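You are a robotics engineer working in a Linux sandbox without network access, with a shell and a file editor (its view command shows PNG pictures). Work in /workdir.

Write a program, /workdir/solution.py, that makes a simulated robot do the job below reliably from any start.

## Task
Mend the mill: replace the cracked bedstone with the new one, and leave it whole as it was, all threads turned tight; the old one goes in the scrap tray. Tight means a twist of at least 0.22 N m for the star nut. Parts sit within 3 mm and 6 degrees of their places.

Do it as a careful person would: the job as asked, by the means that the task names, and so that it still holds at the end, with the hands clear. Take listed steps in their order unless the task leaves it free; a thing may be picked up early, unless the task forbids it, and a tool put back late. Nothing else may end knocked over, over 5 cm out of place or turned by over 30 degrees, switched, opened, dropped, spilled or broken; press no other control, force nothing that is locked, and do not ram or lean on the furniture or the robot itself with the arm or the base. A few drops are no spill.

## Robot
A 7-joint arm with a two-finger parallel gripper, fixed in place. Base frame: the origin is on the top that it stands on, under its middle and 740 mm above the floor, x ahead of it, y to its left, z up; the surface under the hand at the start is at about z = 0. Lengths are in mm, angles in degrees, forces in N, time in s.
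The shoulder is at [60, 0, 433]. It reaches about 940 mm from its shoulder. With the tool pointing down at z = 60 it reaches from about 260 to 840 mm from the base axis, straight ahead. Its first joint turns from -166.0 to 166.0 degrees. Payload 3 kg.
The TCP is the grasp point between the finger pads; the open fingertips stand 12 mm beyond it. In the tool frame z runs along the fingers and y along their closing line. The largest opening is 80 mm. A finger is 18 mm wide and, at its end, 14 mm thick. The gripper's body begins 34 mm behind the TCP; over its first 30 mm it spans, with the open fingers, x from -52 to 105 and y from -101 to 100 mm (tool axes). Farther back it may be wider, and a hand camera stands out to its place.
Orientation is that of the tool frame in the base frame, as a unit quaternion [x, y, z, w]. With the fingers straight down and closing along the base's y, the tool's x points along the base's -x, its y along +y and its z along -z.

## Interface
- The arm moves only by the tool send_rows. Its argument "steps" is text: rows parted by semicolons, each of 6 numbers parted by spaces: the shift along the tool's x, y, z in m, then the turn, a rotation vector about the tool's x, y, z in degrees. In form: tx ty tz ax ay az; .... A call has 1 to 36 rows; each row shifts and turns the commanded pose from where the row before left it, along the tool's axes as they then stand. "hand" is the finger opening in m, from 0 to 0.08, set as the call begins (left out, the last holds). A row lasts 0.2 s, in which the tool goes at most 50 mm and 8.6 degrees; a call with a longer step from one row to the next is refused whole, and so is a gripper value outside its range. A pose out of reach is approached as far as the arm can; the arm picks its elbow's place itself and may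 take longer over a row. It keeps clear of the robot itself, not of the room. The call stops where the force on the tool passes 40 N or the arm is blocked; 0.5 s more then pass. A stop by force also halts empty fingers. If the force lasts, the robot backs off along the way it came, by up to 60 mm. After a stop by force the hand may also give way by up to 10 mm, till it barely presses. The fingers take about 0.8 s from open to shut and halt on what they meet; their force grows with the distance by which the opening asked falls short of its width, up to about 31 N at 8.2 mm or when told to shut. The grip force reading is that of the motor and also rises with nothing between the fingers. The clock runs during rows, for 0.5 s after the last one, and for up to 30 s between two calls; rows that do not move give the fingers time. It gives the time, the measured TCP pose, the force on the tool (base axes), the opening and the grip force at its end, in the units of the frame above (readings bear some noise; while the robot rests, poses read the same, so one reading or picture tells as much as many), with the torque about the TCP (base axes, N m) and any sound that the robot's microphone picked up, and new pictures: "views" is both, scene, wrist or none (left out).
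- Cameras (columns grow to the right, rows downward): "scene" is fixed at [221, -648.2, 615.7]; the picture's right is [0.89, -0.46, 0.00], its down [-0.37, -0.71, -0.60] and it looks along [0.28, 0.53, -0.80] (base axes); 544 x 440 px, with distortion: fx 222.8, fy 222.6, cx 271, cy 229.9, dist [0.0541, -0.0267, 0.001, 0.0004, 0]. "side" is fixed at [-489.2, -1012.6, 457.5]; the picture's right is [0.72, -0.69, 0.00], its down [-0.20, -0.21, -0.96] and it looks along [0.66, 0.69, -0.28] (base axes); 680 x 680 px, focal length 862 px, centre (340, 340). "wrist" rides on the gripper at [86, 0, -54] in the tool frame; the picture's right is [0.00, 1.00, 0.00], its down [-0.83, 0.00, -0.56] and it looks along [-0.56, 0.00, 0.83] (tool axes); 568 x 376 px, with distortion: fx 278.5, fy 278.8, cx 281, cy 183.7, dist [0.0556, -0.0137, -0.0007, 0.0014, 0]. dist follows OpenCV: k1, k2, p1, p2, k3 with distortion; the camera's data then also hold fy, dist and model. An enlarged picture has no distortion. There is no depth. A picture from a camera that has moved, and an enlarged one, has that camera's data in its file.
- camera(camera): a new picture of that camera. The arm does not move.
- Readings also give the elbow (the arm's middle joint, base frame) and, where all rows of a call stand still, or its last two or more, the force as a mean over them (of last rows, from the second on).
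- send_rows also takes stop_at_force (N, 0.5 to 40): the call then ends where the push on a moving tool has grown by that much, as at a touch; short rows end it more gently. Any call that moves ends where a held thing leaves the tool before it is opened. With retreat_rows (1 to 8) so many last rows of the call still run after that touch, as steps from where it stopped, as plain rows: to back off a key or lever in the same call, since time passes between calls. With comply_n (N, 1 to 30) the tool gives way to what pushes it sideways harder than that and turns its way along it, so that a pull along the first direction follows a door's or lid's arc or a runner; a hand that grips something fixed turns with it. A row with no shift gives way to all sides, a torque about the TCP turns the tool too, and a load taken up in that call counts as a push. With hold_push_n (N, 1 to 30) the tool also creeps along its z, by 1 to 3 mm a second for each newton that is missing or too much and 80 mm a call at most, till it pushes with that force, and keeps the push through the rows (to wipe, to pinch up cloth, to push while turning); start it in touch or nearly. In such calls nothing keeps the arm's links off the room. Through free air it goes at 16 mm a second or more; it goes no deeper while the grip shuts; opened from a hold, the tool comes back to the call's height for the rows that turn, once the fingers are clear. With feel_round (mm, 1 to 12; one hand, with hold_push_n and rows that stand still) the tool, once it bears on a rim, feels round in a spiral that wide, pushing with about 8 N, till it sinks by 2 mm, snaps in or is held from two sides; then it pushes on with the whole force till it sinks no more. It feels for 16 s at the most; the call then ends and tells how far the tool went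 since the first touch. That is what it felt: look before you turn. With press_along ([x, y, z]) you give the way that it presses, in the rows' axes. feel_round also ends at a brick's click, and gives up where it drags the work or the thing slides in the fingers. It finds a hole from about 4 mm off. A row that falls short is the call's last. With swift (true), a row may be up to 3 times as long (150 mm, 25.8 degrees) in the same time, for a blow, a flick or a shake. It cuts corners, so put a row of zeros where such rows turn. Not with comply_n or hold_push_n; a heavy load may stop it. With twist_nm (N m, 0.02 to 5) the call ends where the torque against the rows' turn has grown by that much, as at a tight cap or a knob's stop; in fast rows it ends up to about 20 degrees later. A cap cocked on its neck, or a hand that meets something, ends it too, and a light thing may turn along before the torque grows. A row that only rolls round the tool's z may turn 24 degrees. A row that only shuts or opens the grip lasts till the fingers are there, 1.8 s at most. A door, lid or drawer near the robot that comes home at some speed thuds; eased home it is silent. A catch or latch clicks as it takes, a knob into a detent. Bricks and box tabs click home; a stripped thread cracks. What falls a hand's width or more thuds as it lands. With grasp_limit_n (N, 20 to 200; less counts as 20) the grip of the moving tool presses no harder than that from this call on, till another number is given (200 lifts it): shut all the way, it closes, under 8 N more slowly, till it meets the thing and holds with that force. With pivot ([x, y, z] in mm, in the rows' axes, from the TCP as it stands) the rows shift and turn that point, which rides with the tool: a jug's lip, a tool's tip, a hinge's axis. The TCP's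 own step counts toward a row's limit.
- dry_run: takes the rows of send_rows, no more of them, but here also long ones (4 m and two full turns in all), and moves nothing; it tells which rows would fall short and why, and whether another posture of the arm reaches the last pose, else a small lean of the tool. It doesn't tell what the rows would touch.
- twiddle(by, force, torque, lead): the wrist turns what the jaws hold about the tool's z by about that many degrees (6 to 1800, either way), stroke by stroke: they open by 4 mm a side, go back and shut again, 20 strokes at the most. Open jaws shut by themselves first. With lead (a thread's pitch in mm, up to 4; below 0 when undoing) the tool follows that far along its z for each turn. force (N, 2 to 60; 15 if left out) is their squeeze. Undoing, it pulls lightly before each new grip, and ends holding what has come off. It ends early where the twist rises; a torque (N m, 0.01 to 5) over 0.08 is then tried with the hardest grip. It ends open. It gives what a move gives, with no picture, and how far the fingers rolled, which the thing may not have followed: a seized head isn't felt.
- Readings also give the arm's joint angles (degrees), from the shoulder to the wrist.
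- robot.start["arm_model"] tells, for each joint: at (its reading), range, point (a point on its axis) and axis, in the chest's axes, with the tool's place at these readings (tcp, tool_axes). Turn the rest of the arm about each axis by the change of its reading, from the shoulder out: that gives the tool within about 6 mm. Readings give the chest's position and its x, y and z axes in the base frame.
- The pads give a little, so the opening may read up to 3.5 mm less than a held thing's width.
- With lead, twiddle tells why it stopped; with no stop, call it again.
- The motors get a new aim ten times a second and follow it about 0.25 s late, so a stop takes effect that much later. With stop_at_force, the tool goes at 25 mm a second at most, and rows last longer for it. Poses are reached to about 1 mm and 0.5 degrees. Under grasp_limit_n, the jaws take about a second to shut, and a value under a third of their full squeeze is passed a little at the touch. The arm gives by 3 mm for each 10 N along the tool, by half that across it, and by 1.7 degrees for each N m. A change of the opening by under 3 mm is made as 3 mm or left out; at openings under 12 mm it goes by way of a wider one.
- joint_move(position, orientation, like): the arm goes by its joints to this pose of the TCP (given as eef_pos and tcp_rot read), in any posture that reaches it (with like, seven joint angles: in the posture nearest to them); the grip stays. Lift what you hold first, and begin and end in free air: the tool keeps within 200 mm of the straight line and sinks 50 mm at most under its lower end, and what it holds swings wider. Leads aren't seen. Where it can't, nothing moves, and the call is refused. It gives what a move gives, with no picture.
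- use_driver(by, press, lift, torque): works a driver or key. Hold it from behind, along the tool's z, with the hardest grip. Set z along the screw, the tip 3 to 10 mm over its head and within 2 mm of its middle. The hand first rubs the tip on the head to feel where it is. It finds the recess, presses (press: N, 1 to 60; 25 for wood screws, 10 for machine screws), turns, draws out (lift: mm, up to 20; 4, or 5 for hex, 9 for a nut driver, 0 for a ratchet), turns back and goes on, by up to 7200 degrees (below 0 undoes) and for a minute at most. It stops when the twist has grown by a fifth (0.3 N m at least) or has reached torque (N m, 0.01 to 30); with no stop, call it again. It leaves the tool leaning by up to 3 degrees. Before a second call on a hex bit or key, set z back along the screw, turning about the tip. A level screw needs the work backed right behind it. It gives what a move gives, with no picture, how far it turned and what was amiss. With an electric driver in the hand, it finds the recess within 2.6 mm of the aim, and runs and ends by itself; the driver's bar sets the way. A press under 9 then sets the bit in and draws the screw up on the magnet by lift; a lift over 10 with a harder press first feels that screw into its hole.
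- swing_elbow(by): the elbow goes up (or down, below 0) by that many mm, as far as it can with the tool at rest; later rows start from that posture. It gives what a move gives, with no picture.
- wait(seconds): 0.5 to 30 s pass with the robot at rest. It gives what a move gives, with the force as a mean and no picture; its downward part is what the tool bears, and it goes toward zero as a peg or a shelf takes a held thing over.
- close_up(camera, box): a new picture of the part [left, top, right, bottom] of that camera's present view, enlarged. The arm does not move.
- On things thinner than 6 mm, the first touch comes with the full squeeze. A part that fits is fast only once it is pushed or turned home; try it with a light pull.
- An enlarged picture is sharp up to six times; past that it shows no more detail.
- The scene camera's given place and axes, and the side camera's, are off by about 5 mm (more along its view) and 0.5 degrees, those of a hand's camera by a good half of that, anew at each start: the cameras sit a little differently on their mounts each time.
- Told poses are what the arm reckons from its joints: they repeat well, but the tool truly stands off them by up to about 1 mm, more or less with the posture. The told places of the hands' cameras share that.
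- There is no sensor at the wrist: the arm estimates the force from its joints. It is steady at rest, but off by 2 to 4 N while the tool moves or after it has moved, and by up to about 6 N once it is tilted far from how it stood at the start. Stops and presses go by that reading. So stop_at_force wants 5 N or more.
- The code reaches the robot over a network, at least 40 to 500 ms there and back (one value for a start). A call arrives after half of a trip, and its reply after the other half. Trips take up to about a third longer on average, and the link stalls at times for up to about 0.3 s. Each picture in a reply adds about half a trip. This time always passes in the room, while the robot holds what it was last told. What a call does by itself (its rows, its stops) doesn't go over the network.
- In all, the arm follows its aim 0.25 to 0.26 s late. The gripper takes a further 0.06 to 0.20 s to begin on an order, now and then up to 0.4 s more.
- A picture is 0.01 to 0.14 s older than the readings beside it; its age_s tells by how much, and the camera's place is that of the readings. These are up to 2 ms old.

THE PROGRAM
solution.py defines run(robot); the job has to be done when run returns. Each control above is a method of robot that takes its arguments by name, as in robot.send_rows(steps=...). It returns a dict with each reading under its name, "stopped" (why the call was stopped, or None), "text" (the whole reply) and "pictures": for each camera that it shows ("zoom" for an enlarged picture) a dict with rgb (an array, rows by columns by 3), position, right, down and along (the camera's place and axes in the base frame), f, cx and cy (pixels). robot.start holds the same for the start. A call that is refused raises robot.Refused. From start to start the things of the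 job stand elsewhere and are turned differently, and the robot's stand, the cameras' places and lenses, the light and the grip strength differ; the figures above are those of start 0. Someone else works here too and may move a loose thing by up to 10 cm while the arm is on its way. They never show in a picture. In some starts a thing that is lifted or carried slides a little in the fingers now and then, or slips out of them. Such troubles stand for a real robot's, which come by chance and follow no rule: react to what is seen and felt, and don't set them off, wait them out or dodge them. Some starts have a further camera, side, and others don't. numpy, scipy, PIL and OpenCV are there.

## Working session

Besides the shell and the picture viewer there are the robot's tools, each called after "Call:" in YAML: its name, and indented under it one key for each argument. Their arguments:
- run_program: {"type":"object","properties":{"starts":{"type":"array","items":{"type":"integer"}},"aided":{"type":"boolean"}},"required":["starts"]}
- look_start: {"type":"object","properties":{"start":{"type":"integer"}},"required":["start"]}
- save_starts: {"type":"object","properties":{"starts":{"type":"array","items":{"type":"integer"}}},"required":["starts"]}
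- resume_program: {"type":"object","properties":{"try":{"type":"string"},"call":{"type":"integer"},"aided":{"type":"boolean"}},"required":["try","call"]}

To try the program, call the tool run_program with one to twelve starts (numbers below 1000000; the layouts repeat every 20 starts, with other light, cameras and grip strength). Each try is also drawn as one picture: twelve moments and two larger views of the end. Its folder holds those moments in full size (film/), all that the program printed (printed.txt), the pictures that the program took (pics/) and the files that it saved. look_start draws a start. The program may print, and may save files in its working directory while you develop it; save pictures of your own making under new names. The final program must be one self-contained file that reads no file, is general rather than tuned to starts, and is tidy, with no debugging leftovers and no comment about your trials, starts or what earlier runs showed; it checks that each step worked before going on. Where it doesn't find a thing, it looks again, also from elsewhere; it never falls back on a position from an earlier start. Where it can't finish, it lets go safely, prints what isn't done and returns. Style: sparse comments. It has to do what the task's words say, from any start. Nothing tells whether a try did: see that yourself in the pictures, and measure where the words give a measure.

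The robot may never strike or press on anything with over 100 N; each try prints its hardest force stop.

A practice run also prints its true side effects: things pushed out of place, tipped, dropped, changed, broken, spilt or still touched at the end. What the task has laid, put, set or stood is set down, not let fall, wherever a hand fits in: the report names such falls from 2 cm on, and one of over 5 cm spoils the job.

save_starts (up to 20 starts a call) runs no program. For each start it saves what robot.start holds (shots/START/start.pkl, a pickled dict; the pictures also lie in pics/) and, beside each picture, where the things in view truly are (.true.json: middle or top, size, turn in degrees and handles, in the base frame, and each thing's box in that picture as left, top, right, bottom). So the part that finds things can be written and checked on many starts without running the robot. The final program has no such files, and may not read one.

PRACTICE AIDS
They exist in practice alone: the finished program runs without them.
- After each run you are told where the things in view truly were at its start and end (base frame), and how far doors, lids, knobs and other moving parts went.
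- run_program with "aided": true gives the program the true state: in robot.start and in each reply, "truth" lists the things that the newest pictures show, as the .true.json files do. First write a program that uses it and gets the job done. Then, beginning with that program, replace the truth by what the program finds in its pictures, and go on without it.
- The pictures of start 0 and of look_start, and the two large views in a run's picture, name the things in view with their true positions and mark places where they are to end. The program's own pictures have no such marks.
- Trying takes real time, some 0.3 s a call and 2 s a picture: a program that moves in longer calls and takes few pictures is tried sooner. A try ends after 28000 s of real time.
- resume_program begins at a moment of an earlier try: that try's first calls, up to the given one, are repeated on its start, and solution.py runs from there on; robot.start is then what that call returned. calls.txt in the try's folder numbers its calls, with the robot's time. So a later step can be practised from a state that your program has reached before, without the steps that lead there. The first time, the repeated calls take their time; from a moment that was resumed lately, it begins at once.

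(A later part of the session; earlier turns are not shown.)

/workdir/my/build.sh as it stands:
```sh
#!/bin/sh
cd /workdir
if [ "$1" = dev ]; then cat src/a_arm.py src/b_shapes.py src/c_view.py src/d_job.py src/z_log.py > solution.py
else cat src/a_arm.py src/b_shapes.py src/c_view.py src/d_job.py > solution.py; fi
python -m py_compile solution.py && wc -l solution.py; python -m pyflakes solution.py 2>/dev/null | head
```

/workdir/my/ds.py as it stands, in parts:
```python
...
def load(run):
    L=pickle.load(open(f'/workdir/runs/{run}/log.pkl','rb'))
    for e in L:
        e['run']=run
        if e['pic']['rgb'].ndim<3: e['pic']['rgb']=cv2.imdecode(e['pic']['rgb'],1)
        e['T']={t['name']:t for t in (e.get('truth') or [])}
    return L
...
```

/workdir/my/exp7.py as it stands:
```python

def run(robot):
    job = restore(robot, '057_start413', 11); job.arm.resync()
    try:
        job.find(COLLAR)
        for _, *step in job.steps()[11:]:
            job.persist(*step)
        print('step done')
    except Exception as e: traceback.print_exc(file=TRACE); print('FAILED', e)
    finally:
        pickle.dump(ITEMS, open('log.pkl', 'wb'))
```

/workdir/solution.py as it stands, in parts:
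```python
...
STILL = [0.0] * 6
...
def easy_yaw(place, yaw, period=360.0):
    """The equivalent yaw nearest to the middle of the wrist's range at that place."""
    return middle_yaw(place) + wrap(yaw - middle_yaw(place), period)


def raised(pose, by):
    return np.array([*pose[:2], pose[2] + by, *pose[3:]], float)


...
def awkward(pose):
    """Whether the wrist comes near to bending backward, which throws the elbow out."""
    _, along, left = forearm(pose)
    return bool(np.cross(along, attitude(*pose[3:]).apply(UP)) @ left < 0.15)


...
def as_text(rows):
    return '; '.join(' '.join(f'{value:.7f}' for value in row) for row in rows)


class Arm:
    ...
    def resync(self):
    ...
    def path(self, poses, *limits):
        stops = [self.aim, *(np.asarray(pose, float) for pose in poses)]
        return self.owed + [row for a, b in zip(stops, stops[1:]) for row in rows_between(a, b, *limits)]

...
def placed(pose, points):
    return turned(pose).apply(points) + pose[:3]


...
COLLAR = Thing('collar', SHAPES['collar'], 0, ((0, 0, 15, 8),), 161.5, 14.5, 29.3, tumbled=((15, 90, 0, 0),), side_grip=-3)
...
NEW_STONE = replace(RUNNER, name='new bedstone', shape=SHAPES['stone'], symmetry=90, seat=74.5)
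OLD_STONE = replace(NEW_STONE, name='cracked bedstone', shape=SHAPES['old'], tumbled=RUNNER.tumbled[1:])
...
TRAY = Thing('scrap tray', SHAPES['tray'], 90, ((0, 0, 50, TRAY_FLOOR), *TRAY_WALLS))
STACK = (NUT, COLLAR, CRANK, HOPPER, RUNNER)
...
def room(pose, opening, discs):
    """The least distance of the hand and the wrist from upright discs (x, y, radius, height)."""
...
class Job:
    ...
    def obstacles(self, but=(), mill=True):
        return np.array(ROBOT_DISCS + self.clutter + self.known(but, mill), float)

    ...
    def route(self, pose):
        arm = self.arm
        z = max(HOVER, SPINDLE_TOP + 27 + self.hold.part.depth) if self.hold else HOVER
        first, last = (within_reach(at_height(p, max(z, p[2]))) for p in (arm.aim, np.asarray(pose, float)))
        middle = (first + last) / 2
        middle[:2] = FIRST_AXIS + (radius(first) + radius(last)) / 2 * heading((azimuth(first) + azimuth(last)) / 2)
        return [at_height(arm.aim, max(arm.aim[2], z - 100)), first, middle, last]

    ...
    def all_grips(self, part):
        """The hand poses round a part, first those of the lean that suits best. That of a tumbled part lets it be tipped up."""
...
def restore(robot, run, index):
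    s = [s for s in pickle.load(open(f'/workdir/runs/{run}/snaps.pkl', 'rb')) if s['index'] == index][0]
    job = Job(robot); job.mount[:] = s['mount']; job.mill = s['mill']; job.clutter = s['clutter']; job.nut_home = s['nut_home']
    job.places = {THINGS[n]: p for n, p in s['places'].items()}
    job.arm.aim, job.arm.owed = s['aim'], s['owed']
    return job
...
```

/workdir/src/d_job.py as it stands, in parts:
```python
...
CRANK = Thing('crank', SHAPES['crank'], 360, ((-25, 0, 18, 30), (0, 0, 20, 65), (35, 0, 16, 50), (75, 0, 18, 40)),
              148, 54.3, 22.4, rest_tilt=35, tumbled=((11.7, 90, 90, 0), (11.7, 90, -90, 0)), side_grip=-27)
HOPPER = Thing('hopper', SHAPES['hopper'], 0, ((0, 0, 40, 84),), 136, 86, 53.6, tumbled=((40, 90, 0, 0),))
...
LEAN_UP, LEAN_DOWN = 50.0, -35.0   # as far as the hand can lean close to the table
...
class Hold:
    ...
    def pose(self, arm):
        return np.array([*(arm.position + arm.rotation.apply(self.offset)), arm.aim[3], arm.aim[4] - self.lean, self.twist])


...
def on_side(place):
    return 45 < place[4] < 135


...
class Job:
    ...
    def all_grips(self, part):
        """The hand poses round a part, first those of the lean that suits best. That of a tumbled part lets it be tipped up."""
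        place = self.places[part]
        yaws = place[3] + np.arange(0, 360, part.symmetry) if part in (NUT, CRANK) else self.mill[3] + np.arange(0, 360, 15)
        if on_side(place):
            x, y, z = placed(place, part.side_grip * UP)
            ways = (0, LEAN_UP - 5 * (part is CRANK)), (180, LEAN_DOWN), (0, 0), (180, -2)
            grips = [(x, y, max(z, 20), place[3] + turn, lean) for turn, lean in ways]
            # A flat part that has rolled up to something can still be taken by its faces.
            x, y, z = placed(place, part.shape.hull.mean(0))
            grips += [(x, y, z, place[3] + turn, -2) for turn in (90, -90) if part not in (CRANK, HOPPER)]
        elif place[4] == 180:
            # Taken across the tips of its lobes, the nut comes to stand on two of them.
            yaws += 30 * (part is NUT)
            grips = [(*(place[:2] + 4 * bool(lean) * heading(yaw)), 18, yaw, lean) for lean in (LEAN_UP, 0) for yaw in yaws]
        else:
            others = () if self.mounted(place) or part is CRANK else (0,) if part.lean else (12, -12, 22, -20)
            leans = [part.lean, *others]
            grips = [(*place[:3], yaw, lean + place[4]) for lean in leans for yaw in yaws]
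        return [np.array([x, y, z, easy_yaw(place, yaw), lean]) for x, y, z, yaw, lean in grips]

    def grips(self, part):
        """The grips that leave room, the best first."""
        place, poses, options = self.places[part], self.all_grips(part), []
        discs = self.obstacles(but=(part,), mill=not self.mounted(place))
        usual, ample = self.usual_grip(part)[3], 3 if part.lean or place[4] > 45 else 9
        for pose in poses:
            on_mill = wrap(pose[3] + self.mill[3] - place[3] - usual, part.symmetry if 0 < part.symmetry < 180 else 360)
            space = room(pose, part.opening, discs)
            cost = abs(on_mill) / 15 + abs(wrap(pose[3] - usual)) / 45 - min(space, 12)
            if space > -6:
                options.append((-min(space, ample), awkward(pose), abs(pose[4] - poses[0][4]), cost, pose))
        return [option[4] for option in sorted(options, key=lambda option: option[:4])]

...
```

```bash
cd /workdir; sed -n 1,245p src/a_arm.py; grep -n "collar" src/b_shapes.py
```

```text
"""Replaces the mill's cracked bedstone, guided by the wrist camera and by touch."""
from contextlib import suppress
from copy import copy
from dataclasses import dataclass, replace
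from itertools import chain, filterfalse, islice, tee

import cv2
import numpy as np
from scipy.optimize import least_squares
from scipy.spatial.transform import Rotation

SHOULDER = np.array([60.0, 0.0, 433.0])
FIRST_AXIS = SHOULDER[:2]
UP = np.array([0.0, 0.0, 1.0])
STILL = [0.0] * 6


class Trouble(Exception):
    pass


class Slipped(Trouble):
    pass


class OutOfReach(Trouble):
    pass


def spin(degrees):
    return Rotation.from_euler('z', degrees, degrees=True)


def tipped(yaw, tilt):
    return spin(yaw) * Rotation.from_euler('y', tilt, degrees=True)


def heading(degrees):
    return np.array([np.cos(np.radians(degrees)), np.sin(np.radians(degrees))])


def bearing(vector):
    return float(np.degrees(np.arctan2(vector[1], vector[0])))


def wrap(angle, period=360.0):
    return (angle + period / 2) % period - period / 2


def unit(vector):
    return vector / np.linalg.norm(vector)


def lattice(*axes):
    return np.stack(np.meshgrid(*axes, indexing='ij'), -1).reshape(-1, len(axes)).astype(float)


def span(half, step):
    return step * np.arange(-round(half / step), round(half / step) + 1)


# A hand pose is [x, y, z, yaw, lean]. At yaw 0 the wrist camera is on the -x side;
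# a positive lean tips the hand's body toward the yaw and lifts the camera.
def attitude(yaw, lean):
    return tipped(yaw, lean) * Rotation.from_quat([0, 1, 0, 0])


def azimuth(place):
    return bearing(place[:2] - FIRST_AXIS)


def radius(place):
    return np.linalg.norm(place[:2] - FIRST_AXIS)


def middle_yaw(place):
    return azimuth(place) + 45


def easy_yaw(place, yaw, period=360.0):
    """The equivalent yaw nearest to the middle of the wrist's range at that place."""
    return middle_yaw(place) + wrap(yaw - middle_yaw(place), period)


def raised(pose, by):
    return np.array([*pose[:2], pose[2] + by, *pose[3:]], float)


def at_height(pose, z):
    return raised(pose, z - pose[2])


def within_reach(pose):
    return np.array([*(FIRST_AXIS + np.clip(radius(pose), 300, 690) * heading(azimuth(pose))), *pose[2:]])


def forearm(pose, swing=0.0):
    """Roughly, with the elbow up: the hand's root, the forearm's direction and the arm's left."""
    root = pose[:3] - 207 * attitude(*pose[3:]).apply(UP)
    line = root - SHOULDER
    length, left = np.linalg.norm(line), np.array([*heading(bearing(line) + 90), 0])
    dip = np.arccos(min((length ** 2 + 440 ** 2 - 327 ** 2) / (2 * length * 440), 1))
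    turn = Rotation.from_rotvec(np.radians(swing) * unit(line)) * Rotation.from_rotvec(dip * left)
    return root, turn.apply(unit(line)), left


def awkward(pose):
    """Whether the wrist comes near to bending backward, which throws the elbow out."""
    _, along, left = forearm(pose)
    return bool(np.cross(along, attitude(*pose[3:]).apply(UP)) @ left < 0.15)


def rows_between(a, b, step, turn, roll):
    d = b - a
    only_rolls = np.linalg.norm(d[:3]) < abs(d[3]) / 220 and max(abs(a[4]), abs(b[4])) < 0.01
    count = int(np.ceil(max(np.linalg.norm(d[:3]) / step, np.hypot(d[3], d[4]) / (roll if only_rolls else turn)) - 1e-4))
    poses = np.linspace(a, b, count + 1)
    rows = []
    for p, q in zip(poses, poses[1:]):
        back = attitude(*p[3:]).inv()
        rows.append([*back.apply(q[:3] - p[:3]) / 1000, *(back * attitude(*q[3:])).as_rotvec(degrees=True)])
    return rows


def as_text(rows):
    return '; '.join(' '.join(f'{value:.7f}' for value in row) for row in rows)


class Arm:
    """Moves by absolute poses. `aim` follows the commanded pose, from which the robot's rows start."""

    def __init__(self, robot):
        self.robot = robot
        self.reply = robot.start
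        self.resync()

    @property
    def position(self):
        return np.array(self.reply['eef_pos'], float)

    @property
    def rotation(self):
        return Rotation.from_quat(self.reply['tcp_rot'])

    @property
    def gap(self):
        return self.reply['finger_gap']

    def resync(self):
        axes = self.rotation.as_matrix()
        by_joints = azimuth(self.position) - self.reply['joint angles'][6]
        yaw = by_joints + wrap(bearing(axes[:, 1]) - 90 - by_joints)
        self.aim = np.array([*self.position, yaw, np.degrees(np.arcsin(axes[2, 0]))])
        straighten = (self.rotation.inv() * attitude(*self.aim[3:])).as_rotvec(degrees=True)
        count = int(np.linalg.norm(straighten) / 8) + 1
        self.owed = [[0, 0, 0, *straighten / count]] * count

    def path(self, poses, *limits):
        stops = [self.aim, *(np.asarray(pose, float) for pose in poses)]
        return self.owed + [row for a, b in zip(stops, stops[1:]) for row in rows_between(a, b, *limits)]

    def reaches(self, *poses):
        try:
            return 'fall short' not in self.robot.dry_run(steps=as_text(self.path(poses, 400, 45, 45) + [STILL]))['text']
        except self.robot.Refused:
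            return False

    def move(self, *poses, step=40.0, roll=23.9, pause=0, **options):
        """Goes through the poses. False if a touch or a slip stopped the arm."""
        rows = self.path(poses, step, min(roll, 8.0), roll) + [STILL] * pause or [STILL]
        for first in range(0, len(rows), 36):
            self.reply = self.robot.send_rows(steps=as_text(rows[first:first + 36]), **options)
            if self.reply['stopped']:
                break
        began, goal = self.aim, np.array(poses[-1] if poses else self.aim, float)
        way = goal - began
        if not self.reply['stopped']:
            self.aim, self.owed = goal, []
        elif 'on the row' in self.reply['stopped'] and len(poses) == 1 and np.abs(way[:3]).max() > 3 * np.abs(way[3:]).max():
            self.aim, self.owed = began + way * ((self.position - began[:3]) @ way[:3]) / (way[:3] @ way[:3]), []
        else:
            self.resync()
        return not self.reply['stopped']

    def is_at(self, pose, within):
        askew = (self.rotation.inv() * attitude(*pose[3:])).magnitude()
        return np.linalg.norm(self.position - pose[:3]) < within and np.degrees(askew) < 0.7 * within

    def go(self, *poses, within=3.0, **options):
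        """Goes through free air and makes sure of arriving. False if the arm was stopped."""
        goal = np.asarray(poses[-1], float)
        for attempt in range(3):
            if not self.move(*poses, **options):
                return False
            if self.is_at(goal, within if attempt == 0 else 3.0):
                return True
            self.resync()
            self.lift_elbow()
            poses = [goal]
        raise OutOfReach('the arm does not reach where it has to go')

    def lower(self, pose, beyond=0.0, force=8.0):
        """Feels its way down to a pose, slowly at the end. Gives the height left over."""
        if self.aim[2] > pose[2] + 8:
            for _ in range(2):
                if self.move(raised(pose, 6), stop_at_force=force):
                    break
            else:
                return self.position[2] - pose[2]
        self.move(raised(pose, -beyond), step=1.5, stop_at_force=force)
        return self.position[2] - pose[2]

    def press(self, *poses, **options):
        down = self.rotation.inv().apply(-UP).tolist()
        self.move(*poses, roll=2.0, pause=3, hold_push_n=10, press_along=down, **options)
        self.resync()

    def jaws(self, opening):
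        # A stop by force halts the fingers as well.
        for _ in range(3 if opening else 1):
            if self.move(pause=3, hand=min(opening, 80) / 1000):
                break

    def lift_elbow(self):
        root, _, left = forearm(self.aim)
        out = np.cross(unit(root - SHOULDER), self.reply['elbow'] - SHOULDER)
        if abs(unit(out) @ left) < np.cos(np.radians(22)):
            with suppress(self.robot.Refused):
                self.reply = self.robot.swing_elbow(by=400)

    def unwind(self):
        """Rises clear of everything and goes by the joints into the usual posture."""
        self.move(at_height(self.aim, max(self.aim[2], 380)), step=20)
        angle = azimuth(self.position)
        if self.position[2] > 290:
            with suppress(self.robot.Refused):
                self.reply = self.robot.joint_move(position=[*(FIRST_AXIS + 420 * heading(angle)).tolist(), 420],
                                                   orientation=attitude(angle, 0).as_quat().tolist(),
                                                   like=[angle, 0, 0, 130, 0, 50, 0])
        self.resync()

    def twiddle(self, **options):
        self.reply = self.robot.twiddle(**options)
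        self.resync()
        return self.reply['stopped'] or ''
90:    collar=Shape([Solid([(15, 0), (15, 7.6)])], [loop(6.2, 7.6)], 14.5, 1.0),
```

```bash
cd /workdir; my/build.sh >/dev/null; cat > my/t41.py <<'E'
import sys, pickle, numpy as np
sys.path.insert(0, '/workdir')
from solution import *
import solution as S
s = [s for s in pickle.load(open('/workdir/runs/057_start413/snaps.pkl', 'rb')) if s['index'] == 11][0]
job = Job.__new__(Job); job.mill = s['mill']; job.clutter = s['clutter']
T = {t.name: t for t in (*STACK, OLD_STONE, NEW_STONE, TRAY)}
job.places = {T[n]: p for n, p in s['places'].items()}
place = job.places[COLLAR] = np.array([226.4,211.8,15.0,149.1,90.0,0.0])
discs = job.obstacles(but=(COLLAR,))
for p in job.all_grips(COLLAR): print(np.round(p), round(room(p, COLLAR.opening, discs)), awkward(p))
x, y, z = placed(place, COLLAR.shape.hull.mean(0))
for turn in (90, -90, 60, 120, -60, -120):
    print(turn, [(lean, round(room(np.array([x,y,z,easy_yaw(place, place[3]+turn),lean]), COLLAR.opening, discs)), awkward(np.array([x,y,z,easy_yaw(place, place[3]+turn),lean]))) for lean in (-18,-2,10,18)])
E
python my/t41.py
```

```text
[229. 210.  20. 149.  50.] -33 False
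[229. 210.  20. -31. -35.] -31 False
[229. 210.  20. 149.   0.] -21 True
[229. 210.  20. -31.  -2.] -22 True
[236. 206.  15. 239.  -2.] -5 True
[236. 206.  15.  59.  -2.] -28 True
90 [(-18, -25, False), (-2, -5, True), (10, -16, True), (18, -2, True)]
-90 [(-18, -40, True), (-2, -28, True), (10, -17, False), (18, -25, False)]
60 [(-18, -9, False), (-2, -9, True), (10, -40, True), (18, -9, True)]
120 [(-18, -20, False), (-2, -8, True), (10, -36, True), (18, -20, True)]
-60 [(-18, -20, True), (-2, -19, True), (10, 3, False), (18, -2, False)]
-120 [(-18, -42, True), (-2, -30, True), (10, -10, False), (18, -9, False)]
```

```bash
cd /workdir; python - <<'E'
p='src/d_job.py'; s=open(p).read()
old='''            ways = (0, LEAN_UP - 5 * (part is CRANK)), (180, LEAN_DOWN), (0, 0), (180, -2)
            grips = [(x, y, max(z, 20), place[3] + turn, lean) for turn, lean in ways]
            # A flat part that has rolled up to something can still be taken by its faces.
            x, y, z = placed(place, part.shape.hull.mean(0))
            grips += [(x, y, z, place[3] + turn, -2) for turn in (90, -90) if part not in (CRANK, HOPPER)]
'''
new='''            ways = (0, LEAN_UP - 5 * (part is CRANK)), (0, 0), (180, -2), (180, LEAN_DOWN)
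            grips = [(x, y, max(z, 20), place[3] + turn, lean) for turn, lean in ways]
            # A flat part that has rolled up to something can still be taken by its faces, if need be at a slant.
            x, y, z = placed(place, part.shape.hull.mean(0))
            turns = () if part in (CRANK, HOPPER) else (90, -90, 60, -60, 120, -120)
            grips += [(x, y, max(z, 17), place[3] + turn, lean) for turn in turns for lean in (-2, 12)]
'''
assert old in s; s=s.replace(old,new)
old='''        for pose in poses:
            on_mill ='''
new='''        for index, pose in enumerate(poses):
            rank = index if on_side(place) else abs(pose[4] - poses[0][4])
            on_mill ='''
assert old in s; s=s.replace(old,new)
old='awkward(pose), abs(pose[4] - poses[0][4]), cost, pose))'
assert old in s; s=s.replace(old,'awkward(pose), rank, cost, pose))')
open(p,'w').write(s)
E
my/build.sh; sed -i '/^x, y, z = placed/,$d' my/t41.py; cat >> my/t41.py <<'E'
print([np.round(p).tolist() for p in job.grips(COLLAR)])
E
python my/t41.py; my/build.sh dev; cat my/exp7.py >> solution.py
```

```text
1395 solution.py
[229. 210.  20. 149.  50.] -33 False
[229. 210.  20. 149.   0.] -21 True
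[229. 210.  20. -31.  -2.] -22 True
[229. 210.  20. -31. -35.] -31 False
[236. 206.  17. 239.  -2.] -5 True
[236. 206.  17. 239.  12.] -3 True
[236. 206.  17.  59.  -2.] -28 True
[236. 206.  17.  59.  12.] -19 False
[236. 206.  17. 209.  -2.] -9 True
[236. 206.  17. 209.  12.] -8 True
[236. 206.  17.  89.  -2.] -19 True
[236. 206.  17.  89.  12.] 2 False
[236. 206.  17. 269.  -2.] -8 True
[236. 206.  17. 269.  12.] -38 True
[236. 206.  17.  29.  -2.] -30 True
[236. 206.  17.  29.  12.] -9 False
[[236.0, 206.0, 17.0, 89.0, 12.0], [236.0, 206.0, 17.0, 239.0, 12.0], [236.0, 206.0, 17.0, 239.0, -2.0]]
1494 solution.py
```

Call:
resume_program:
  try: "057_start413"
  call: 336

```text
start 413: the program ran to its end; ended at 750 s after 137 calls; force stops 0; side effects: none; picture: runs/060_start413/film.png
truly, at the start (base frame, mm): new bedstone middle [401.0, 296.0, 9.0], turned -160.0 degrees; mill hopper middle [171.0, 324.0, 92.0], turned 45.0 degrees; mill crank middle [197.0, 350.0, 132.0], turned 45.0 degrees; brass collar middle [171.0, 324.0, 150.0], turned 45.0 degrees; star nut middle [171.0, 324.0, 164.0], turned 45.0 degrees; scrap tray top [313.0, 467.0, 4.0], turned -108.0 degrees
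truly, at the end (base frame, mm): mill hopper middle [171.0, 324.0, 92.0], turned 42.0 degrees; mill crank middle [197.0, 350.0, 131.0], turned 45.0 degrees; brass collar middle [235.0, 206.0, 15.0], turned 59.0 degrees; star nut middle [385.0, 142.0, 10.0], turned 60.0 degrees; cracked bedstone middle [318.0, 466.0, 13.0], turned 102.0 degrees; scrap tray top [313.0, 467.0, 4.0], turned -108.0 degrees; scrap tray middle [313.0, 467.0, 13.0], turned -108.0 degrees
FAILED a step fails again and again
```

```bash
cd /workdir; cut -c1-190 runs/060_start413/trace.txt | sed -n '10,75p'
```

```text
< find None [226.4,211.8,15.0,149.1,90.0,0.0]
> refit collar
  > pick collar
    > approach collar
      > reachable ([235.6,206.3,17.0,89.1,12.0],[235.6,206.3,17.0,239.1,12.0],[235.6,206.3,17.0,239.1,-2.0])
      <! reachable OutOfReach('no safe pose is within reach')
    <! approach OutOfReach('no safe pose is within reach')
  <! pick OutOfReach('no safe pose is within reach')
<! refit OutOfReach('no safe pose is within reach')
559s step [248.4,233.4,380.0,51.1,20.0] e [0.6,1.0,0.0] F [1.2,-1.8,0.6] Tz -0.13 gap 46.5 sw 9 j3 17.9 
> refit collar
  > pick collar
    > approach collar
      > reachable ([235.6,206.3,17.0,89.1,12.0],[235.6,206.3,17.0,239.1,12.0],[235.6,206.3,17.0,239.1,-2.0])
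      < reachable [235.6,206.3,17.0,239.1,-2.0] 
      567s step,hand [254.4,228.5,225.0,239.1,-2.0] e [-0.3,0.8,-0.2] F [1.5,-0.5,2.4] Tz 0.14 gap 53.5 sw 10 j3 -34.5 
      568s step,hand [235.6,206.3,225.0,239.1,-2.0] e [0.5,1.8,0.0] F [-0.5,-0.2,1.4] Tz 0.07 gap 53.5 sw 28 j3 -63.8 
      570s step,hand [235.6,206.3,225.0,239.1,-2.0] e [1.0,0.6,-0.2] F [0.1,0.2,1.2] Tz 0.13 gap 53.5 sw 29 j3 -64.9 
      570s stop_at_force [235.6,206.3,58.0,239.1,-2.0] e [1.0,0.6,166.8] F [0.1,0.1,1.2] Tz 0.12 gap 53.5 sw 36 j3 -64.9 
      572s step,stop_at_force [235.6,206.3,52.0,239.1,-2.0] e [1.0,0.6,172.8] F [-0.1,0.2,1.2] Tz 0.13 gap 53.5 sw 36 j3 -64.9 
    < approach False 
    573s move [235.6,206.3,112.0,239.1,-2.0] e [1.0,0.7,173.0] F [-0.2,0.3,0.8] Tz -0.05 gap 53.5 sw 47 j3 -53.8 
    575s move [235.6,206.3,112.0,239.1,-2.0] e [0.9,0.3,119.6] F [0.1,-0.5,1.7] Tz 0.09 gap 53.5 sw 36 j3 -64.7 
    577s move [235.6,206.3,112.0,239.1,-2.0] e [0.9,0.3,119.2] F [0.8,-0.4,1.0] Tz 0.11 gap 53.5 sw 36 j3 -64.8 
  <! pick OutOfReach('the arm does not reach where it has to go')
<! refit OutOfReach('the arm does not reach where it has to go')
580s step [236.5,206.6,380.0,239.0,-1.8] e [-0.9,0.1,0.4] F [0.5,-0.2,0.7] Tz -0.05 gap 53.5 sw 40 j3 -40.8 
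> refit collar
  > pick collar
    > approach collar
      > reachable ([235.6,206.3,17.0,89.1,12.0],[235.6,206.3,17.0,239.1,12.0],[235.6,206.3,17.0,239.1,-2.0])
      < reachable [235.6,206.3,17.0,239.1,-2.0] 
      591s step,hand [254.4,228.5,225.0,239.1,-2.0] e [0.1,1.1,-0.3] F [1.1,0.2,1.8] Tz 0.02 gap 53.5 sw 9 j3 -33.4 
      592s step,hand [235.6,206.3,225.0,239.1,-2.0] e [0.2,1.5,-0.5] F [0.3,0.6,1.3] Tz 0.0 gap 53.5 sw 29 j3 -64.4 
      594s step,hand [235.6,206.3,225.0,239.1,-2.0] e [0.4,-0.4,0.5] F [0.8,0.8,0.8] Tz 0.07 gap 53.5 sw 29 j3 -64.5 
      595s stop_at_force [235.6,206.3,58.0,239.1,-2.0] e [0.6,-0.0,164.5] F [0.4,0.1,1.6] Tz 0.15 gap 53.5 sw 35 j3 -65.2 
      596s step,stop_at_force [235.6,206.3,52.0,239.1,-2.0] e [1.0,0.5,165.0] F [-0.4,-0.3,1.4] Tz 0.08 gap 53.5 sw 33 j3 -66.6 
    < approach False 
    598s move [235.6,206.3,112.0,239.1,-2.0] e [0.9,0.5,164.6] F [0.3,0.8,0.5] Tz 0.03 gap 53.5 sw 44 j3 -54.2 
    600s move [235.6,206.3,112.0,239.1,-2.0] e [1.0,-0.0,108.2] F [0.9,-0.7,1.1] Tz 0.06 gap 53.5 sw 31 j3 -65.2 
    602s move [235.6,206.3,112.0,239.1,-2.0] e [0.8,-0.2,108.0] F [0.7,-1.2,0.6] Tz 0.13 gap 53.5 sw 31 j3 -65.2 
  <! pick OutOfReach('the arm does not reach where it has to go')
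<! refit OutOfReach('the arm does not reach where it has to go')
605s step [236.4,206.1,380.0,239.0,-2.2] e [-0.4,-0.6,1.2] F [1.1,-1.1,0.6] Tz 0.07 gap 53.5 sw 39 j3 -40.5 
> refit collar
  > pick collar
    > approach collar
      > reachable ([235.6,206.3,17.0,89.1,12.0],[235.6,206.3,17.0,239.1,12.0],[235.6,206.3,17.0,239.1,-2.0])
      < reachable [235.6,206.3,17.0,239.1,-2.0] 
      616s step,hand [254.4,228.5,225.0,239.1,-2.0] e [0.9,0.1,-0.5] F [1.5,-0.5,1.5] Tz 0.07 gap 53.5 sw 9 j3 -32.7 
      617s step,hand [235.6,206.3,225.0,239.1,-2.0] e [1.9,1.1,-0.6] F [0.6,-0.4,0.2] Tz 0.07 gap 53.5 sw 28 j3 -63.6 
      619s step,hand [235.6,206.3,225.0,239.1,-2.0] e [0.6,0.1,-0.8] F [0.4,-0.6,0.0] Tz -0.05 gap 53.5 sw 29 j3 -65.0 
      620s stop_at_force [235.6,206.3,58.0,239.1,-2.0] e [0.6,0.1,166.3] F [0.4,-0.6,0.0] Tz -0.06 gap 53.5 sw 36 j3 -65.0 
      621s step,stop_at_force [235.6,206.3,52.0,239.1,-2.0] e [0.7,0.1,171.1] F [0.4,-0.5,0.8] Tz 0.01 gap 53.5 sw 36 j3 -65.2 
    < approach False 
    622s move [235.6,206.3,112.0,239.1,-2.0] e [0.9,0.2,170.8] F [0.3,-1.2,-0.1] Tz 0.0 gap 53.5 sw 46 j3 -54.1 
    624s move [235.6,206.3,112.0,239.1,-2.0] e [0.3,0.1,116.7] F [0.5,0.7,1.4] Tz 0.12 gap 53.5 sw 35 j3 -64.7 
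    626s move [235.6,206.3,112.0,239.1,-2.0] e [0.4,0.1,116.8] F [0.1,1.0,1.1] Tz 0.07 gap 53.5 sw 35 j3 -65.1 
  <! pick OutOfReach('the arm does not reach where it has to go')
<! refit OutOfReach('the arm does not reach where it has to go')
630s step [236.0,206.4,380.0,239.2,-2.1] e [-0.3,-0.7,0.5] F [0.1,0.2,0.4] Tz 0.06 gap 53.5 sw 40 j3 -41.0 
> refit collar
  > pick collar
    > approach collar
      > reachable ([235.6,206.3,17.0,89.1,12.0],[235.6,206.3,17.0,239.1,12.0],[235.6,206.3,17.0,239.1,-2.0])
      < reachable [235.6,206.3,17.0,239.1,-2.0] 
```

```bash
cd /workdir; cat > my/exp8.py <<'E'

def run(robot):
    job = restore(robot, '057_start413', 11); job.arm.resync()
    arm = job.arm
    place = job.places[COLLAR] = np.array([226.4,211.8,15.0,149.1,90.0,0.0])
    discs = job.obstacles(but=(COLLAR,))
    shown = 0
    for yaw in (-31, -1, 29, 59, 89, 119, 149):
        line = []
        for lean in (0, 12, 20, 30, 40):
            pose = np.array([235.6, 206.3, 19, yaw, lean])
            text = robot.dry_run(steps=as_text(arm.path((*job.route(pose), raised(pose, 90), pose), 400, 45, 45) + [STILL]))['text']
            ok = 'fall short' not in text
            line.append(f"{lean}:{'ok' if ok else 'NO'}/{room(pose, COLLAR.opening, discs):.0f}")
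            if not ok and yaw in (89, 59) and lean == 12: print(text[:600])
        print(yaw, *line)
E
my/build.sh dev; cat my/exp8.py >> solution.py
```

```text
1494 solution.py
```

Call:
resume_program:
  try: "057_start413"
  call: 336

```text
start 413: the program ran to its end; ended at 556 s after 35 calls; force stops 0; side effects: none; picture: runs/061_start413/film.png
truly, at the start (base frame, mm): new bedstone middle [401.0, 296.0, 9.0], turned -160.0 degrees; mill hopper middle [171.0, 324.0, 92.0], turned 45.0 degrees; mill crank middle [197.0, 350.0, 132.0], turned 45.0 degrees; brass collar middle [171.0, 324.0, 150.0], turned 45.0 degrees; star nut middle [171.0, 324.0, 164.0], turned 45.0 degrees; scrap tray top [313.0, 467.0, 4.0], turned -108.0 degrees
truly, at the end (base frame, mm): runner stone middle [171.0, 324.0, 82.0], turned 45.0 degrees; mill hopper middle [171.0, 324.0, 92.0], turned 42.0 degrees; mill crank middle [197.0, 350.0, 131.0], turned 45.0 degrees; brass collar middle [235.0, 206.0, 15.0], turned 59.0 degrees; star nut middle [385.0, 142.0, 10.0], turned 60.0 degrees; cracked bedstone middle [318.0, 466.0, 13.0], turned 102.0 degrees; scrap tray top [313.0, 467.0, 4.0], turned -108.0 degrees; scrap tray middle [313.0, 467.0, 13.0], turned -108.0 degrees; leaflet middle [50.0, 610.0, 133.0], turned 37.0 degrees; peg board middle [-83.0, 169.0, 27.0], turned 45.0 degrees
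-31 0:ok/-21 12:ok/-16 20:ok/-14 30:ok/-11 40:ok/-8
-1 0:NO/-13 12:ok/2 20:ok/1 30:ok/-1 40:ok/3
29 0:NO/-24 12:ok/-9 20:ok/-9 30:ok/-12 40:ok/-18
59 0:NO/-24 12:ok/-19 20:ok/-27 30:ok/-25 40:ok/-27
would fall short: row 5, 6 (row 5: the arm would meet the robot's body; short by 52.0 mm and 0.0 degrees; no clear posture reaches the last pose from here; it does with the tool turned by [0.0, 15.0, -3.0] degrees about the base axes)
89 0:NO/-13 12:NO/2 20:NO/-1 30:NO/-14 40:ok/-27
119 0:NO/-21 12:NO/-18 20:NO/-17 30:NO/-26 40:NO/-47
149 0:NO/-21 12:ok/-25 20:ok/-27 30:NO/-29 40:NO/-33
```

```bash
cd /workdir; python - <<'E'
p='src/d_job.py'; s=open(p).read()
old='''            turns = () if part in (CRANK, HOPPER) else (90, -90, 60, -60, 120, -120)
'''
new='''            turns = () if part in (CRANK, HOPPER) else sorted(range(0, 360, 30), key=lambda turn: abs(turn % 180 - 90))
'''
assert old in s; s=s.replace(old,new)
open(p,'w').write(s)
E
my/build.sh; python my/t41.py | tail -1; my/build.sh dev; cat my/exp7.py >> solution.py
```

```text
1395 solution.py
[[236.0, 206.0, 17.0, 89.0, 12.0], [236.0, 206.0, 17.0, -1.0, 12.0], [236.0, 206.0, 17.0, 239.0, 12.0], [236.0, 206.0, 17.0, 239.0, -2.0]]
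1494 solution.py
```

Call:
resume_program:
  try: "057_start413"
  call: 336

```text
start 413: the program ran to its end; ended at 729 s after 134 calls; force stops 0; side effects: none; picture: runs/062_start413/film.png
truly, at the start (base frame, mm): new bedstone middle [401.0, 296.0, 9.0], turned -160.0 degrees; mill hopper middle [171.0, 324.0, 92.0], turned 45.0 degrees; mill crank middle [197.0, 350.0, 132.0], turned 45.0 degrees; brass collar middle [171.0, 324.0, 150.0], turned 45.0 degrees; star nut middle [171.0, 324.0, 164.0], turned 45.0 degrees; scrap tray top [313.0, 467.0, 4.0], turned -108.0 degrees
truly, at the end (base frame, mm): mill hopper middle [171.0, 324.0, 92.0], turned 42.0 degrees; mill crank middle [197.0, 350.0, 131.0], turned 45.0 degrees; brass collar middle [235.0, 206.0, 15.0], turned 59.0 degrees; star nut middle [385.0, 142.0, 10.0], turned 60.0 degrees; cracked bedstone middle [318.0, 466.0, 13.0], turned 102.0 degrees; scrap tray top [313.0, 467.0, 4.0], turned -108.0 degrees; scrap tray middle [313.0, 467.0, 13.0], turned -108.0 degrees
FAILED a step fails again and again
```

```bash
cd /workdir; cut -c1-190 runs/062_start413/trace.txt | sed -n '10,62p'
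```

```text
< find None [226.5,211.8,15.0,149.2,90.0,0.0]
> refit collar
  > pick collar
    > approach collar
      > reachable ([235.7,206.3,17.0,89.2,12.0],[235.7,206.3,17.0,-0.8,12.0],[235.7,206.3,17.0,239.2,12.0],[235.7,206.3,17.0,239.2,-2.0])
      <! reachable OutOfReach('no safe pose is within reach')
    <! approach OutOfReach('no safe pose is within reach')
  <! pick OutOfReach('no safe pose is within reach')
<! refit OutOfReach('no safe pose is within reach')
560s step [248.4,233.4,380.0,51.1,20.0] e [0.3,0.7,0.8] F [-0.1,-1.7,0.8] Tz -0.06 gap 46.5 sw 9 j3 17.6 
> refit collar
  > pick collar
    > approach collar
      > reachable ([235.7,206.3,17.0,89.2,12.0],[235.7,206.3,17.0,-0.8,12.0],[235.7,206.3,17.0,239.2,12.0],[235.7,206.3,17.0,239.2,-2.0])
      < reachable [235.7,206.3,17.0,239.2,-2.0] 
      567s step,hand [254.5,228.4,225.0,239.2,-2.0] e [0.2,1.1,-0.2] F [0.6,0.0,1.1] Tz 0.01 gap 53.5 sw 10 j3 -35.0 
      568s step,hand [235.7,206.3,225.0,239.2,-2.0] e [0.3,2.0,-0.6] F [0.6,0.2,1.3] Tz 0.02 gap 53.5 sw 29 j3 -65.0 
      570s step,hand [235.7,206.3,225.0,239.2,-2.0] e [0.8,0.1,0.6] F [1.5,-0.1,0.1] Tz -0.16 gap 53.5 sw 29 j3 -64.7 
      571s stop_at_force [235.7,206.3,58.0,239.2,-2.0] e [0.8,0.2,164.4] F [0.3,-0.2,1.3] Tz 0.05 gap 53.5 sw 35 j3 -65.3 
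      573s step,stop_at_force [235.7,206.3,52.0,239.2,-2.0] e [0.5,-0.2,164.5] F [-0.3,0.5,2.4] Tz 0.02 gap 53.5 sw 32 j3 -65.9 
    < approach False 
    574s move [235.7,206.3,112.0,239.2,-2.0] e [0.9,0.1,164.4] F [0.3,0.7,0.0] Tz -0.06 gap 53.5 sw 44 j3 -54.5 
    576s move [235.7,206.3,112.0,239.2,-2.0] e [-0.2,0.1,108.0] F [0.1,-0.1,1.5] Tz 0.03 gap 53.5 sw 31 j3 -65.4 
    578s move [235.7,206.3,112.0,239.2,-2.0] e [-0.1,0.2,108.2] F [0.2,-0.1,1.5] Tz 0.02 gap 53.5 sw 31 j3 -65.4 
  <! pick OutOfReach('the arm does not reach where it has to go')
<! refit OutOfReach('the arm does not reach where it has to go')
581s step [235.6,206.5,380.0,239.4,-2.5] e [-0.6,-0.7,1.0] F [0.2,-0.9,1.0] Tz 0.01 gap 53.5 sw 39 j3 -40.2 
> refit collar
  > pick collar
    > approach collar
      > reachable ([235.7,206.3,17.0,89.2,12.0],[235.7,206.3,17.0,-0.8,12.0],[235.7,206.3,17.0,239.2,12.0],[235.7,206.3,17.0,239.2,-2.0])
      < reachable [235.7,206.3,17.0,239.2,-2.0] 
      592s step,hand [254.5,228.4,225.0,239.2,-2.0] e [-0.5,-0.3,-0.2] F [0.7,-0.4,1.4] Tz 0.06 gap 53.5 sw 9 j3 -33.2 
      593s step,hand [235.7,206.3,225.0,239.2,-2.0] e [0.7,0.9,0.4] F [0.6,0.2,0.8] Tz -0.01 gap 53.5 sw 29 j3 -64.0 
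      594s stop_at_force [235.7,206.3,58.0,239.2,-2.0] e [0.5,0.8,164.2] F [0.1,0.0,1.7] Tz 0.13 gap 53.5 sw 34 j3 -64.6 
      595s step,stop_at_force [235.7,206.3,52.0,239.2,-2.0] e [0.9,0.9,165.8] F [0.6,-0.5,2.1] Tz 0.07 gap 53.5 sw 33 j3 -65.7 
    < approach False 
    596s move [235.7,206.3,112.0,239.2,-2.0] e [0.9,1.0,165.9] F [0.8,-0.8,0.8] Tz 0.02 gap 53.5 sw 44 j3 -54.2 
    599s move [235.7,206.3,112.0,239.2,-2.0] e [0.3,0.5,114.3] F [0.7,-0.5,2.8] Tz 0.11 gap 53.5 sw 34 j3 -65.2 
    601s move [235.7,206.3,112.0,239.2,-2.0] e [0.2,0.4,114.4] F [0.7,-0.4,2.8] Tz 0.11 gap 53.5 sw 34 j3 -65.2 
  <! pick OutOfReach('the arm does not reach where it has to go')
<! refit OutOfReach('the arm does not reach where it has to go')
604s step [235.9,206.7,380.0,238.9,-1.8] e [0.9,0.8,0.2] F [0.3,-0.6,0.3] Tz 0.02 gap 53.5 sw 39 j3 -40.7 
> refit collar
  > pick collar
    > approach collar
      > reachable ([235.7,206.3,17.0,89.2,12.0],[235.7,206.3,17.0,-0.8,12.0],[235.7,206.3,17.0,239.2,12.0],[235.7,206.3,17.0,239.2,-2.0])
      < reachable [235.7,206.3,17.0,239.2,-2.0] 
      615s step,hand [254.5,228.4,225.0,239.2,-2.0] e [-0.5,0.2,-0.6] F [0.7,-0.8,1.9] Tz 0.06 gap 53.5 sw 9 j3 -33.0 
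      616s step,hand [235.7,206.3,225.0,239.2,-2.0] e [0.5,1.4,-0.8] F [1.2,0.0,0.4] Tz 0.08 gap 53.5 sw 29 j3 -64.3 
      618s step,hand [235.7,206.3,225.0,239.2,-2.0] e [0.2,0.7,0.4] F [0.9,0.5,1.2] Tz 0.11 gap 53.5 sw 29 j3 -64.3 
      619s stop_at_force [235.7,206.3,58.0,239.2,-2.0] e [0.4,0.7,167.5] F [0.8,0.5,1.2] Tz 0.12 gap 53.5 sw 36 j3 -64.3 
      620s step,stop_at_force [235.7,206.3,52.0,239.2,-2.0] e [0.3,0.7,173.5] F [0.8,0.5,1.2] Tz 0.11 gap 53.5 sw 36 j3 -64.3 
```

```bash
cd /workdir; sed -i 's/for turn in turns for lean in (-2, 12)\]/for turn in turns for lean in (-2, 10, 19)]/' src/d_job.py; my/build.sh; python my/t41.py | tail -1; my/build.sh dev; cat my/exp7.py >> solution.py
```

```text
1395 solution.py
[[236.0, 206.0, 17.0, 89.0, 10.0], [236.0, 206.0, 17.0, -1.0, 10.0], [236.0, 206.0, 17.0, -1.0, 19.0], [236.0, 206.0, 17.0, 239.0, 19.0], [236.0, 206.0, 17.0, 89.0, 19.0], [236.0, 206.0, 17.0, 239.0, -2.0]]
1494 solution.py
```

Call:
resume_program:
  try: "057_start413"
  call: 336

```text
start 413: the program ran to its end; ended at 900 s after 191 calls; force stops 0; side effects: none; picture: runs/063_start413/film.png
truly, at the start (base frame, mm): new bedstone middle [401.0, 296.0, 9.0], turned -160.0 degrees; mill hopper middle [171.0, 324.0, 92.0], turned 45.0 degrees; mill crank middle [197.0, 350.0, 132.0], turned 45.0 degrees; brass collar middle [171.0, 324.0, 150.0], turned 45.0 degrees; star nut middle [171.0, 324.0, 164.0], turned 45.0 degrees; scrap tray top [313.0, 467.0, 4.0], turned -108.0 degrees
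truly, at the end (base frame, mm): runner stone middle [171.0, 324.0, 82.0], turned 45.0 degrees; mill hopper middle [171.0, 324.0, 92.0], turned 42.0 degrees; mill crank middle [197.0, 349.0, 132.0], turned 45.0 degrees; brass collar middle [171.0, 323.0, 150.0], turned 32.0 degrees; star nut middle [171.0, 324.0, 164.0], turned 21.0 degrees; cracked bedstone middle [318.0, 466.0, 13.0], turned 102.0 degrees; scrap tray top [313.0, 467.0, 4.0], turned -108.0 degrees; scrap tray middle [313.0, 467.0, 13.0], turned -108.0 degrees; leaflet middle [50.0, 610.0, 133.0], turned 37.0 degrees; peg board middle [-83.0, 169.0, 27.0], turned 45.0 degrees
step done
```

```bash
cd /workdir; sed -n '10,/> refit star nut/p' runs/063_start413/trace.txt | grep -E "^ {0,6}[<>]|SEARCH|stopped|heard|pause,hand" | grep -v "> reachable" | cut -c1-150 | head -120
```

```text
< find None [226.5,211.8,15.0,149.2,90.0,0.0]
> refit collar
  > pick collar
    > approach collar
      < reachable [235.7,206.3,17.0,-0.8,19.0] 
      > confirm collar .
      < confirm True [225.5,210.9,15.0,149.4,90.0,0.0]
    < approach True 
    > grasp collar
      576s pause,hand [234.7,205.5,17.0,-0.6,19.0] e [1.2,-0.7,0.4] F [0.6,0.3,0.3] Tz 0.06 gap 8.0 sw 7 j3 19.1 
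      > see_in_hand 3
      < see_in_hand None 
    < grasp None Hold([9.1,0.0,5.7],-71.0,150.0)
    > lift_off
    < lift_off None 
  < pick None 
  > stand_up
    < reachable [426.0,310.2,14.5,0.1,0.0] 
    585s step [427.1,310.5,104.6,0.2,0.2] e [0.0,0.0,0.0] F [-0.3,0.3,1.1] Tz 0.13 gap 0.0 sw 5 j3 6.1 stopped in row 6: the held thing left the tool;
  <! stand_up Slipped('the collar slips out of the fingers')
<! refit Slipped('the collar slips out of the fingers')
> recover
  586s pause,hand [427.1,310.5,104.6,0.2,0.2] e [-0.1,0.0,0.0] F [-0.5,0.2,0.9] Tz 0.1 gap 53.5 sw 5 j3 6.1 
  > locate collar
    > find collar
      SEARCH collar [420.5,311.2,14.5,150.2,0.0,0.0] support 0.34 
      SEARCH collar [429.2,299.8,15.0,269.7,90.0,0.0] support 0.74 
      SEARCH collar [421.4,315.0,14.5,269.7,0.0,0.0] support 0.29 
      SEARCH collar [429.3,300.3,15.0,270.2,90.0,0.0] support 0.81 
    < find None [429.3,300.3,15.0,270.2,90.0,0.0]
  < locate None [429.3,300.3,15.0,270.2,90.0,0.0]
< recover None 
> refit collar
  > pick collar
    > approach collar
      < reachable [429.3,303.3,20.0,-89.8,0.0] 
      > confirm collar .
      < confirm True [428.4,300.7,15.0,270.4,90.0,0.0]
    < approach True 
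    > grasp collar
      610s pause,hand [428.4,303.7,20.0,-89.6,0.0] e [-0.1,-0.2,0.5] F [0.5,-0.4,1.8] Tz 0.17 gap 28.3 sw 14 j3 -8.2 
      > see_in_hand 3
      < see_in_hand [-2.0,5.2,-88.9,360.0] 
    < grasp None Hold([-2.9,0.0,5.4],-90.0,360.0)
    > lift_off
    < lift_off None 
  < pick None 
  > stand_up
    < reachable [426.0,310.2,14.5,0.1,0.0] 
    624s stop_at_force [426.0,310.2,21.9,0.1,0.0] e [-0.1,-0.2,-0.0] F [-0.2,0.9,2.4] Tz 0.06 gap 28.3 sw 8 j3 -4.4 stopped in row 2: the force on the
    625s stop_at_force [426.0,310.2,21.9,0.1,0.0] e [0.0,-0.1,0.0] F [0.4,-0.2,1.1] Tz 0.11 gap 28.3 sw 8 j3 -4.4 stopped in row 1: the force on the t
    > recover
      626s pause,hand [426.0,310.2,21.9,0.1,0.0] e [0.0,-0.1,-0.1] F [0.5,0.0,1.1] Tz 0.1 gap 53.2 sw 8 j3 -4.4 
      > locate collar
          SEARCH collar [420.8,312.4,14.5,360.1,0.0,0.0] support 0.56 
          SEARCH collar [408.6,310.9,15.0,539.8,90.0,0.0] support 0.70 
          SEARCH collar [421.3,312.5,14.5,539.8,0.0,0.0] support 0.47 
          SEARCH collar [408.4,311.4,15.0,539.7,90.0,0.0] support 0.78 
      < locate None [408.4,311.4,15.0,539.7,90.0,0.0]
    < recover None 
  < stand_up None 
< refit False 
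> refit collar
  > pick collar
    > approach collar
      < reachable [411.4,311.4,20.0,179.7,0.0] 
      > confirm collar .
      < confirm True [408.9,311.6,15.0,540.0,90.0,0.0]
    < approach True 
    > grasp collar
      651s pause,hand [411.9,311.6,20.0,180.0,0.0] e [-0.4,0.2,0.2] F [0.4,0.6,2.2] Tz 0.15 gap 28.3 sw 1 j3 -0.4 
      > see_in_hand 3
      < see_in_hand [-2.2,4.9,-88.9,360.0] 
    < grasp None Hold([-2.6,0.0,5.1],-90.0,360.0)
    > lift_off
    < lift_off None 
  < pick None 
  > stand_up
    < reachable [426.0,310.2,14.5,0.1,0.0] 
    657s step [412.3,312.3,225.4,175.0,-0.1] e [0.0,0.0,0.0] F [-1.1,-0.6,0.9] Tz 0.14 gap 0.0 sw 1 j3 -3.7 stopped in row 7: the held thing left the 
  <! stand_up Slipped('the collar slips out of the fingers')
<! refit Slipped('the collar slips out of the fingers')
> recover
  659s pause,hand [412.3,312.3,225.4,175.0,-0.1] e [0.0,0.1,-0.2] F [-0.9,-0.9,1.0] Tz 0.14 gap 52.8 sw 1 j3 -3.7 
  > locate collar
    > find collar
      SEARCH collar [395.9,311.8,14.5,535.0,0.0,0.0] support 0.95 
      SEARCH collar [402.7,290.8,15.0,659.6,90.0,0.0] support 0.37 
      SEARCH collar [396.0,312.2,14.5,535.0,0.0,0.0] support 0.95 
      SEARCH collar [407.5,293.5,15.0,654.9,90.0,0.0] support 0.36 
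    < find None [396.0,312.2,14.5,535.0,0.0,0.0]
  < locate None [396.0,312.2,14.5,535.0,0.0,0.0]
< recover None 
> refit collar
  > pick collar
    > approach collar
      < reachable [396.0,312.2,14.5,165.1,0.0] 
      > confirm collar .
      < confirm True [396.3,312.0,14.5,535.0,0.0,0.0]
    < approach True 
    > grasp collar
      688s pause,hand [396.3,312.0,14.5,165.1,0.0] e [0.4,0.3,0.2] F [-0.3,0.2,1.8] Tz 0.0 gap 28.7 sw 1 j3 0.0 
      > see_in_hand 3
      < see_in_hand [0.9,-0.9,-0.3,369.8] 
    < grasp None Hold([-0.3,0.0,0.1],0.0,369.8)
    > lift_off
    < lift_off None 
  < pick None 
  > put_on
    < reachable [171.1,323.6,161.6,35.3,0.0] 
    > update_hold
      > see_in_hand 15
      < see_in_hand [0.7,-0.6,-0.3,369.8] 
    < update_hold None Hold([-0.3,0.0,0.1],0.0,369.8)
    > pass_tip [171.1,323.6,178.1,35.3,0.0]
    < pass_tip True 
    > slide_home [171.1,323.6,161.6,35.3,0.0]
      705s step,stop_at_force [171.1,323.6,161.0,35.3,0.0] e [0.1,-0.1,0.0] F [0.5,-0.1,1.6] Tz 0.07 gap 28.7 sw 1 j3 7.6 stopped in row 6: the force 
    < slide_home True 
    707s pause,hand [171.1,323.6,161.0,35.3,0.0] e [0.1,-0.1,0.0] F [1.1,-0.9,0.3] Tz 0.06 gap 53.5 sw 1 j3 7.6 
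```

```bash
cd /workdir; sed -n 1,101p src/b_shapes.py | grep -n -A6 "def placed\|def turned\|class Shape" | head -60; grep -n -A32 "^def search" src/c_view.py
```

```text
54:class Shape:
55-    """Solids and lines marked on them; the origin lies `origin` above their z = 0."""
56-
57-    def __init__(self, solids, marks=(), origin=0.0, spacing=1.5, blockers=(), grooves=()):
58-        self.solids, self.blockers = solids, [*solids, *blockers]
59-        self.origin, self.spacing = origin * UP, spacing
60-        rings = [ring for s in solids for low, high in zip(s.loops, s.loops[1:]) for ring in np.linspace(low, high, 8)]
176:def search(view, shape, pose, reach, symmetry, taken=()):
177-    """The best fit of a shape that rests on the table within reach of a pose, away from the taken discs, and its score."""
178-    step = max(4.6 / view.scale(pose), 3)
179-    shifts = lattice(span(reach, step), span(reach, step), [0])
180-    places = pose[:3] + shifts
181-    likely = view.sample(view.clear, view.project(places * [1, 1, 0.5])) > 0
182-    for x, y, radius, _ in taken:
183-        likely &= np.hypot(places[:, 0] - x, places[:, 1] - y) > radius
184-    shifts = shifts[likely]
185-    if not len(shifts):
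186-        return pose, 0.0
187-    yaws, figure = np.arange(0, symmetry or 1, 10.0), view.figure(shape)
188-    scores = np.array([view.contrast(figure, shape, pose + [0, 0, 0, yaw, 0, 0], shifts) for yaw in yaws])
189-    fits = []
190-    for _ in range(6):
191-        turn, best = np.unravel_index(scores.argmax(), scores.shape)
192-        alike = np.abs(wrap(yaws - yaws[turn], symmetry or 360)) <= 45
193-        scores[np.ix_(alike, np.linalg.norm(shifts - shifts[best], axis=1) < shape.size / 2)] = -1
194-        near = span(1.4 * step, step / 3)
195-        turns = lattice(span(min(symmetry / 2, 45), 4) if symmetry else [0], [0], [0])
196-        found, support = fit(view, shape, pose + [*shifts[best], yaws[turn], 0, 0], lattice(near, near, [0]), turns,
197-                             [3, 3, 0, 3 * bool(symmetry), 0, 0])
198-        fits.append((found, support if shape is SHAPES['mill'] else (support + view.cover(figure, shape, found)) / 2))
199-    return max(fits, key=lambda found: found[1])
```

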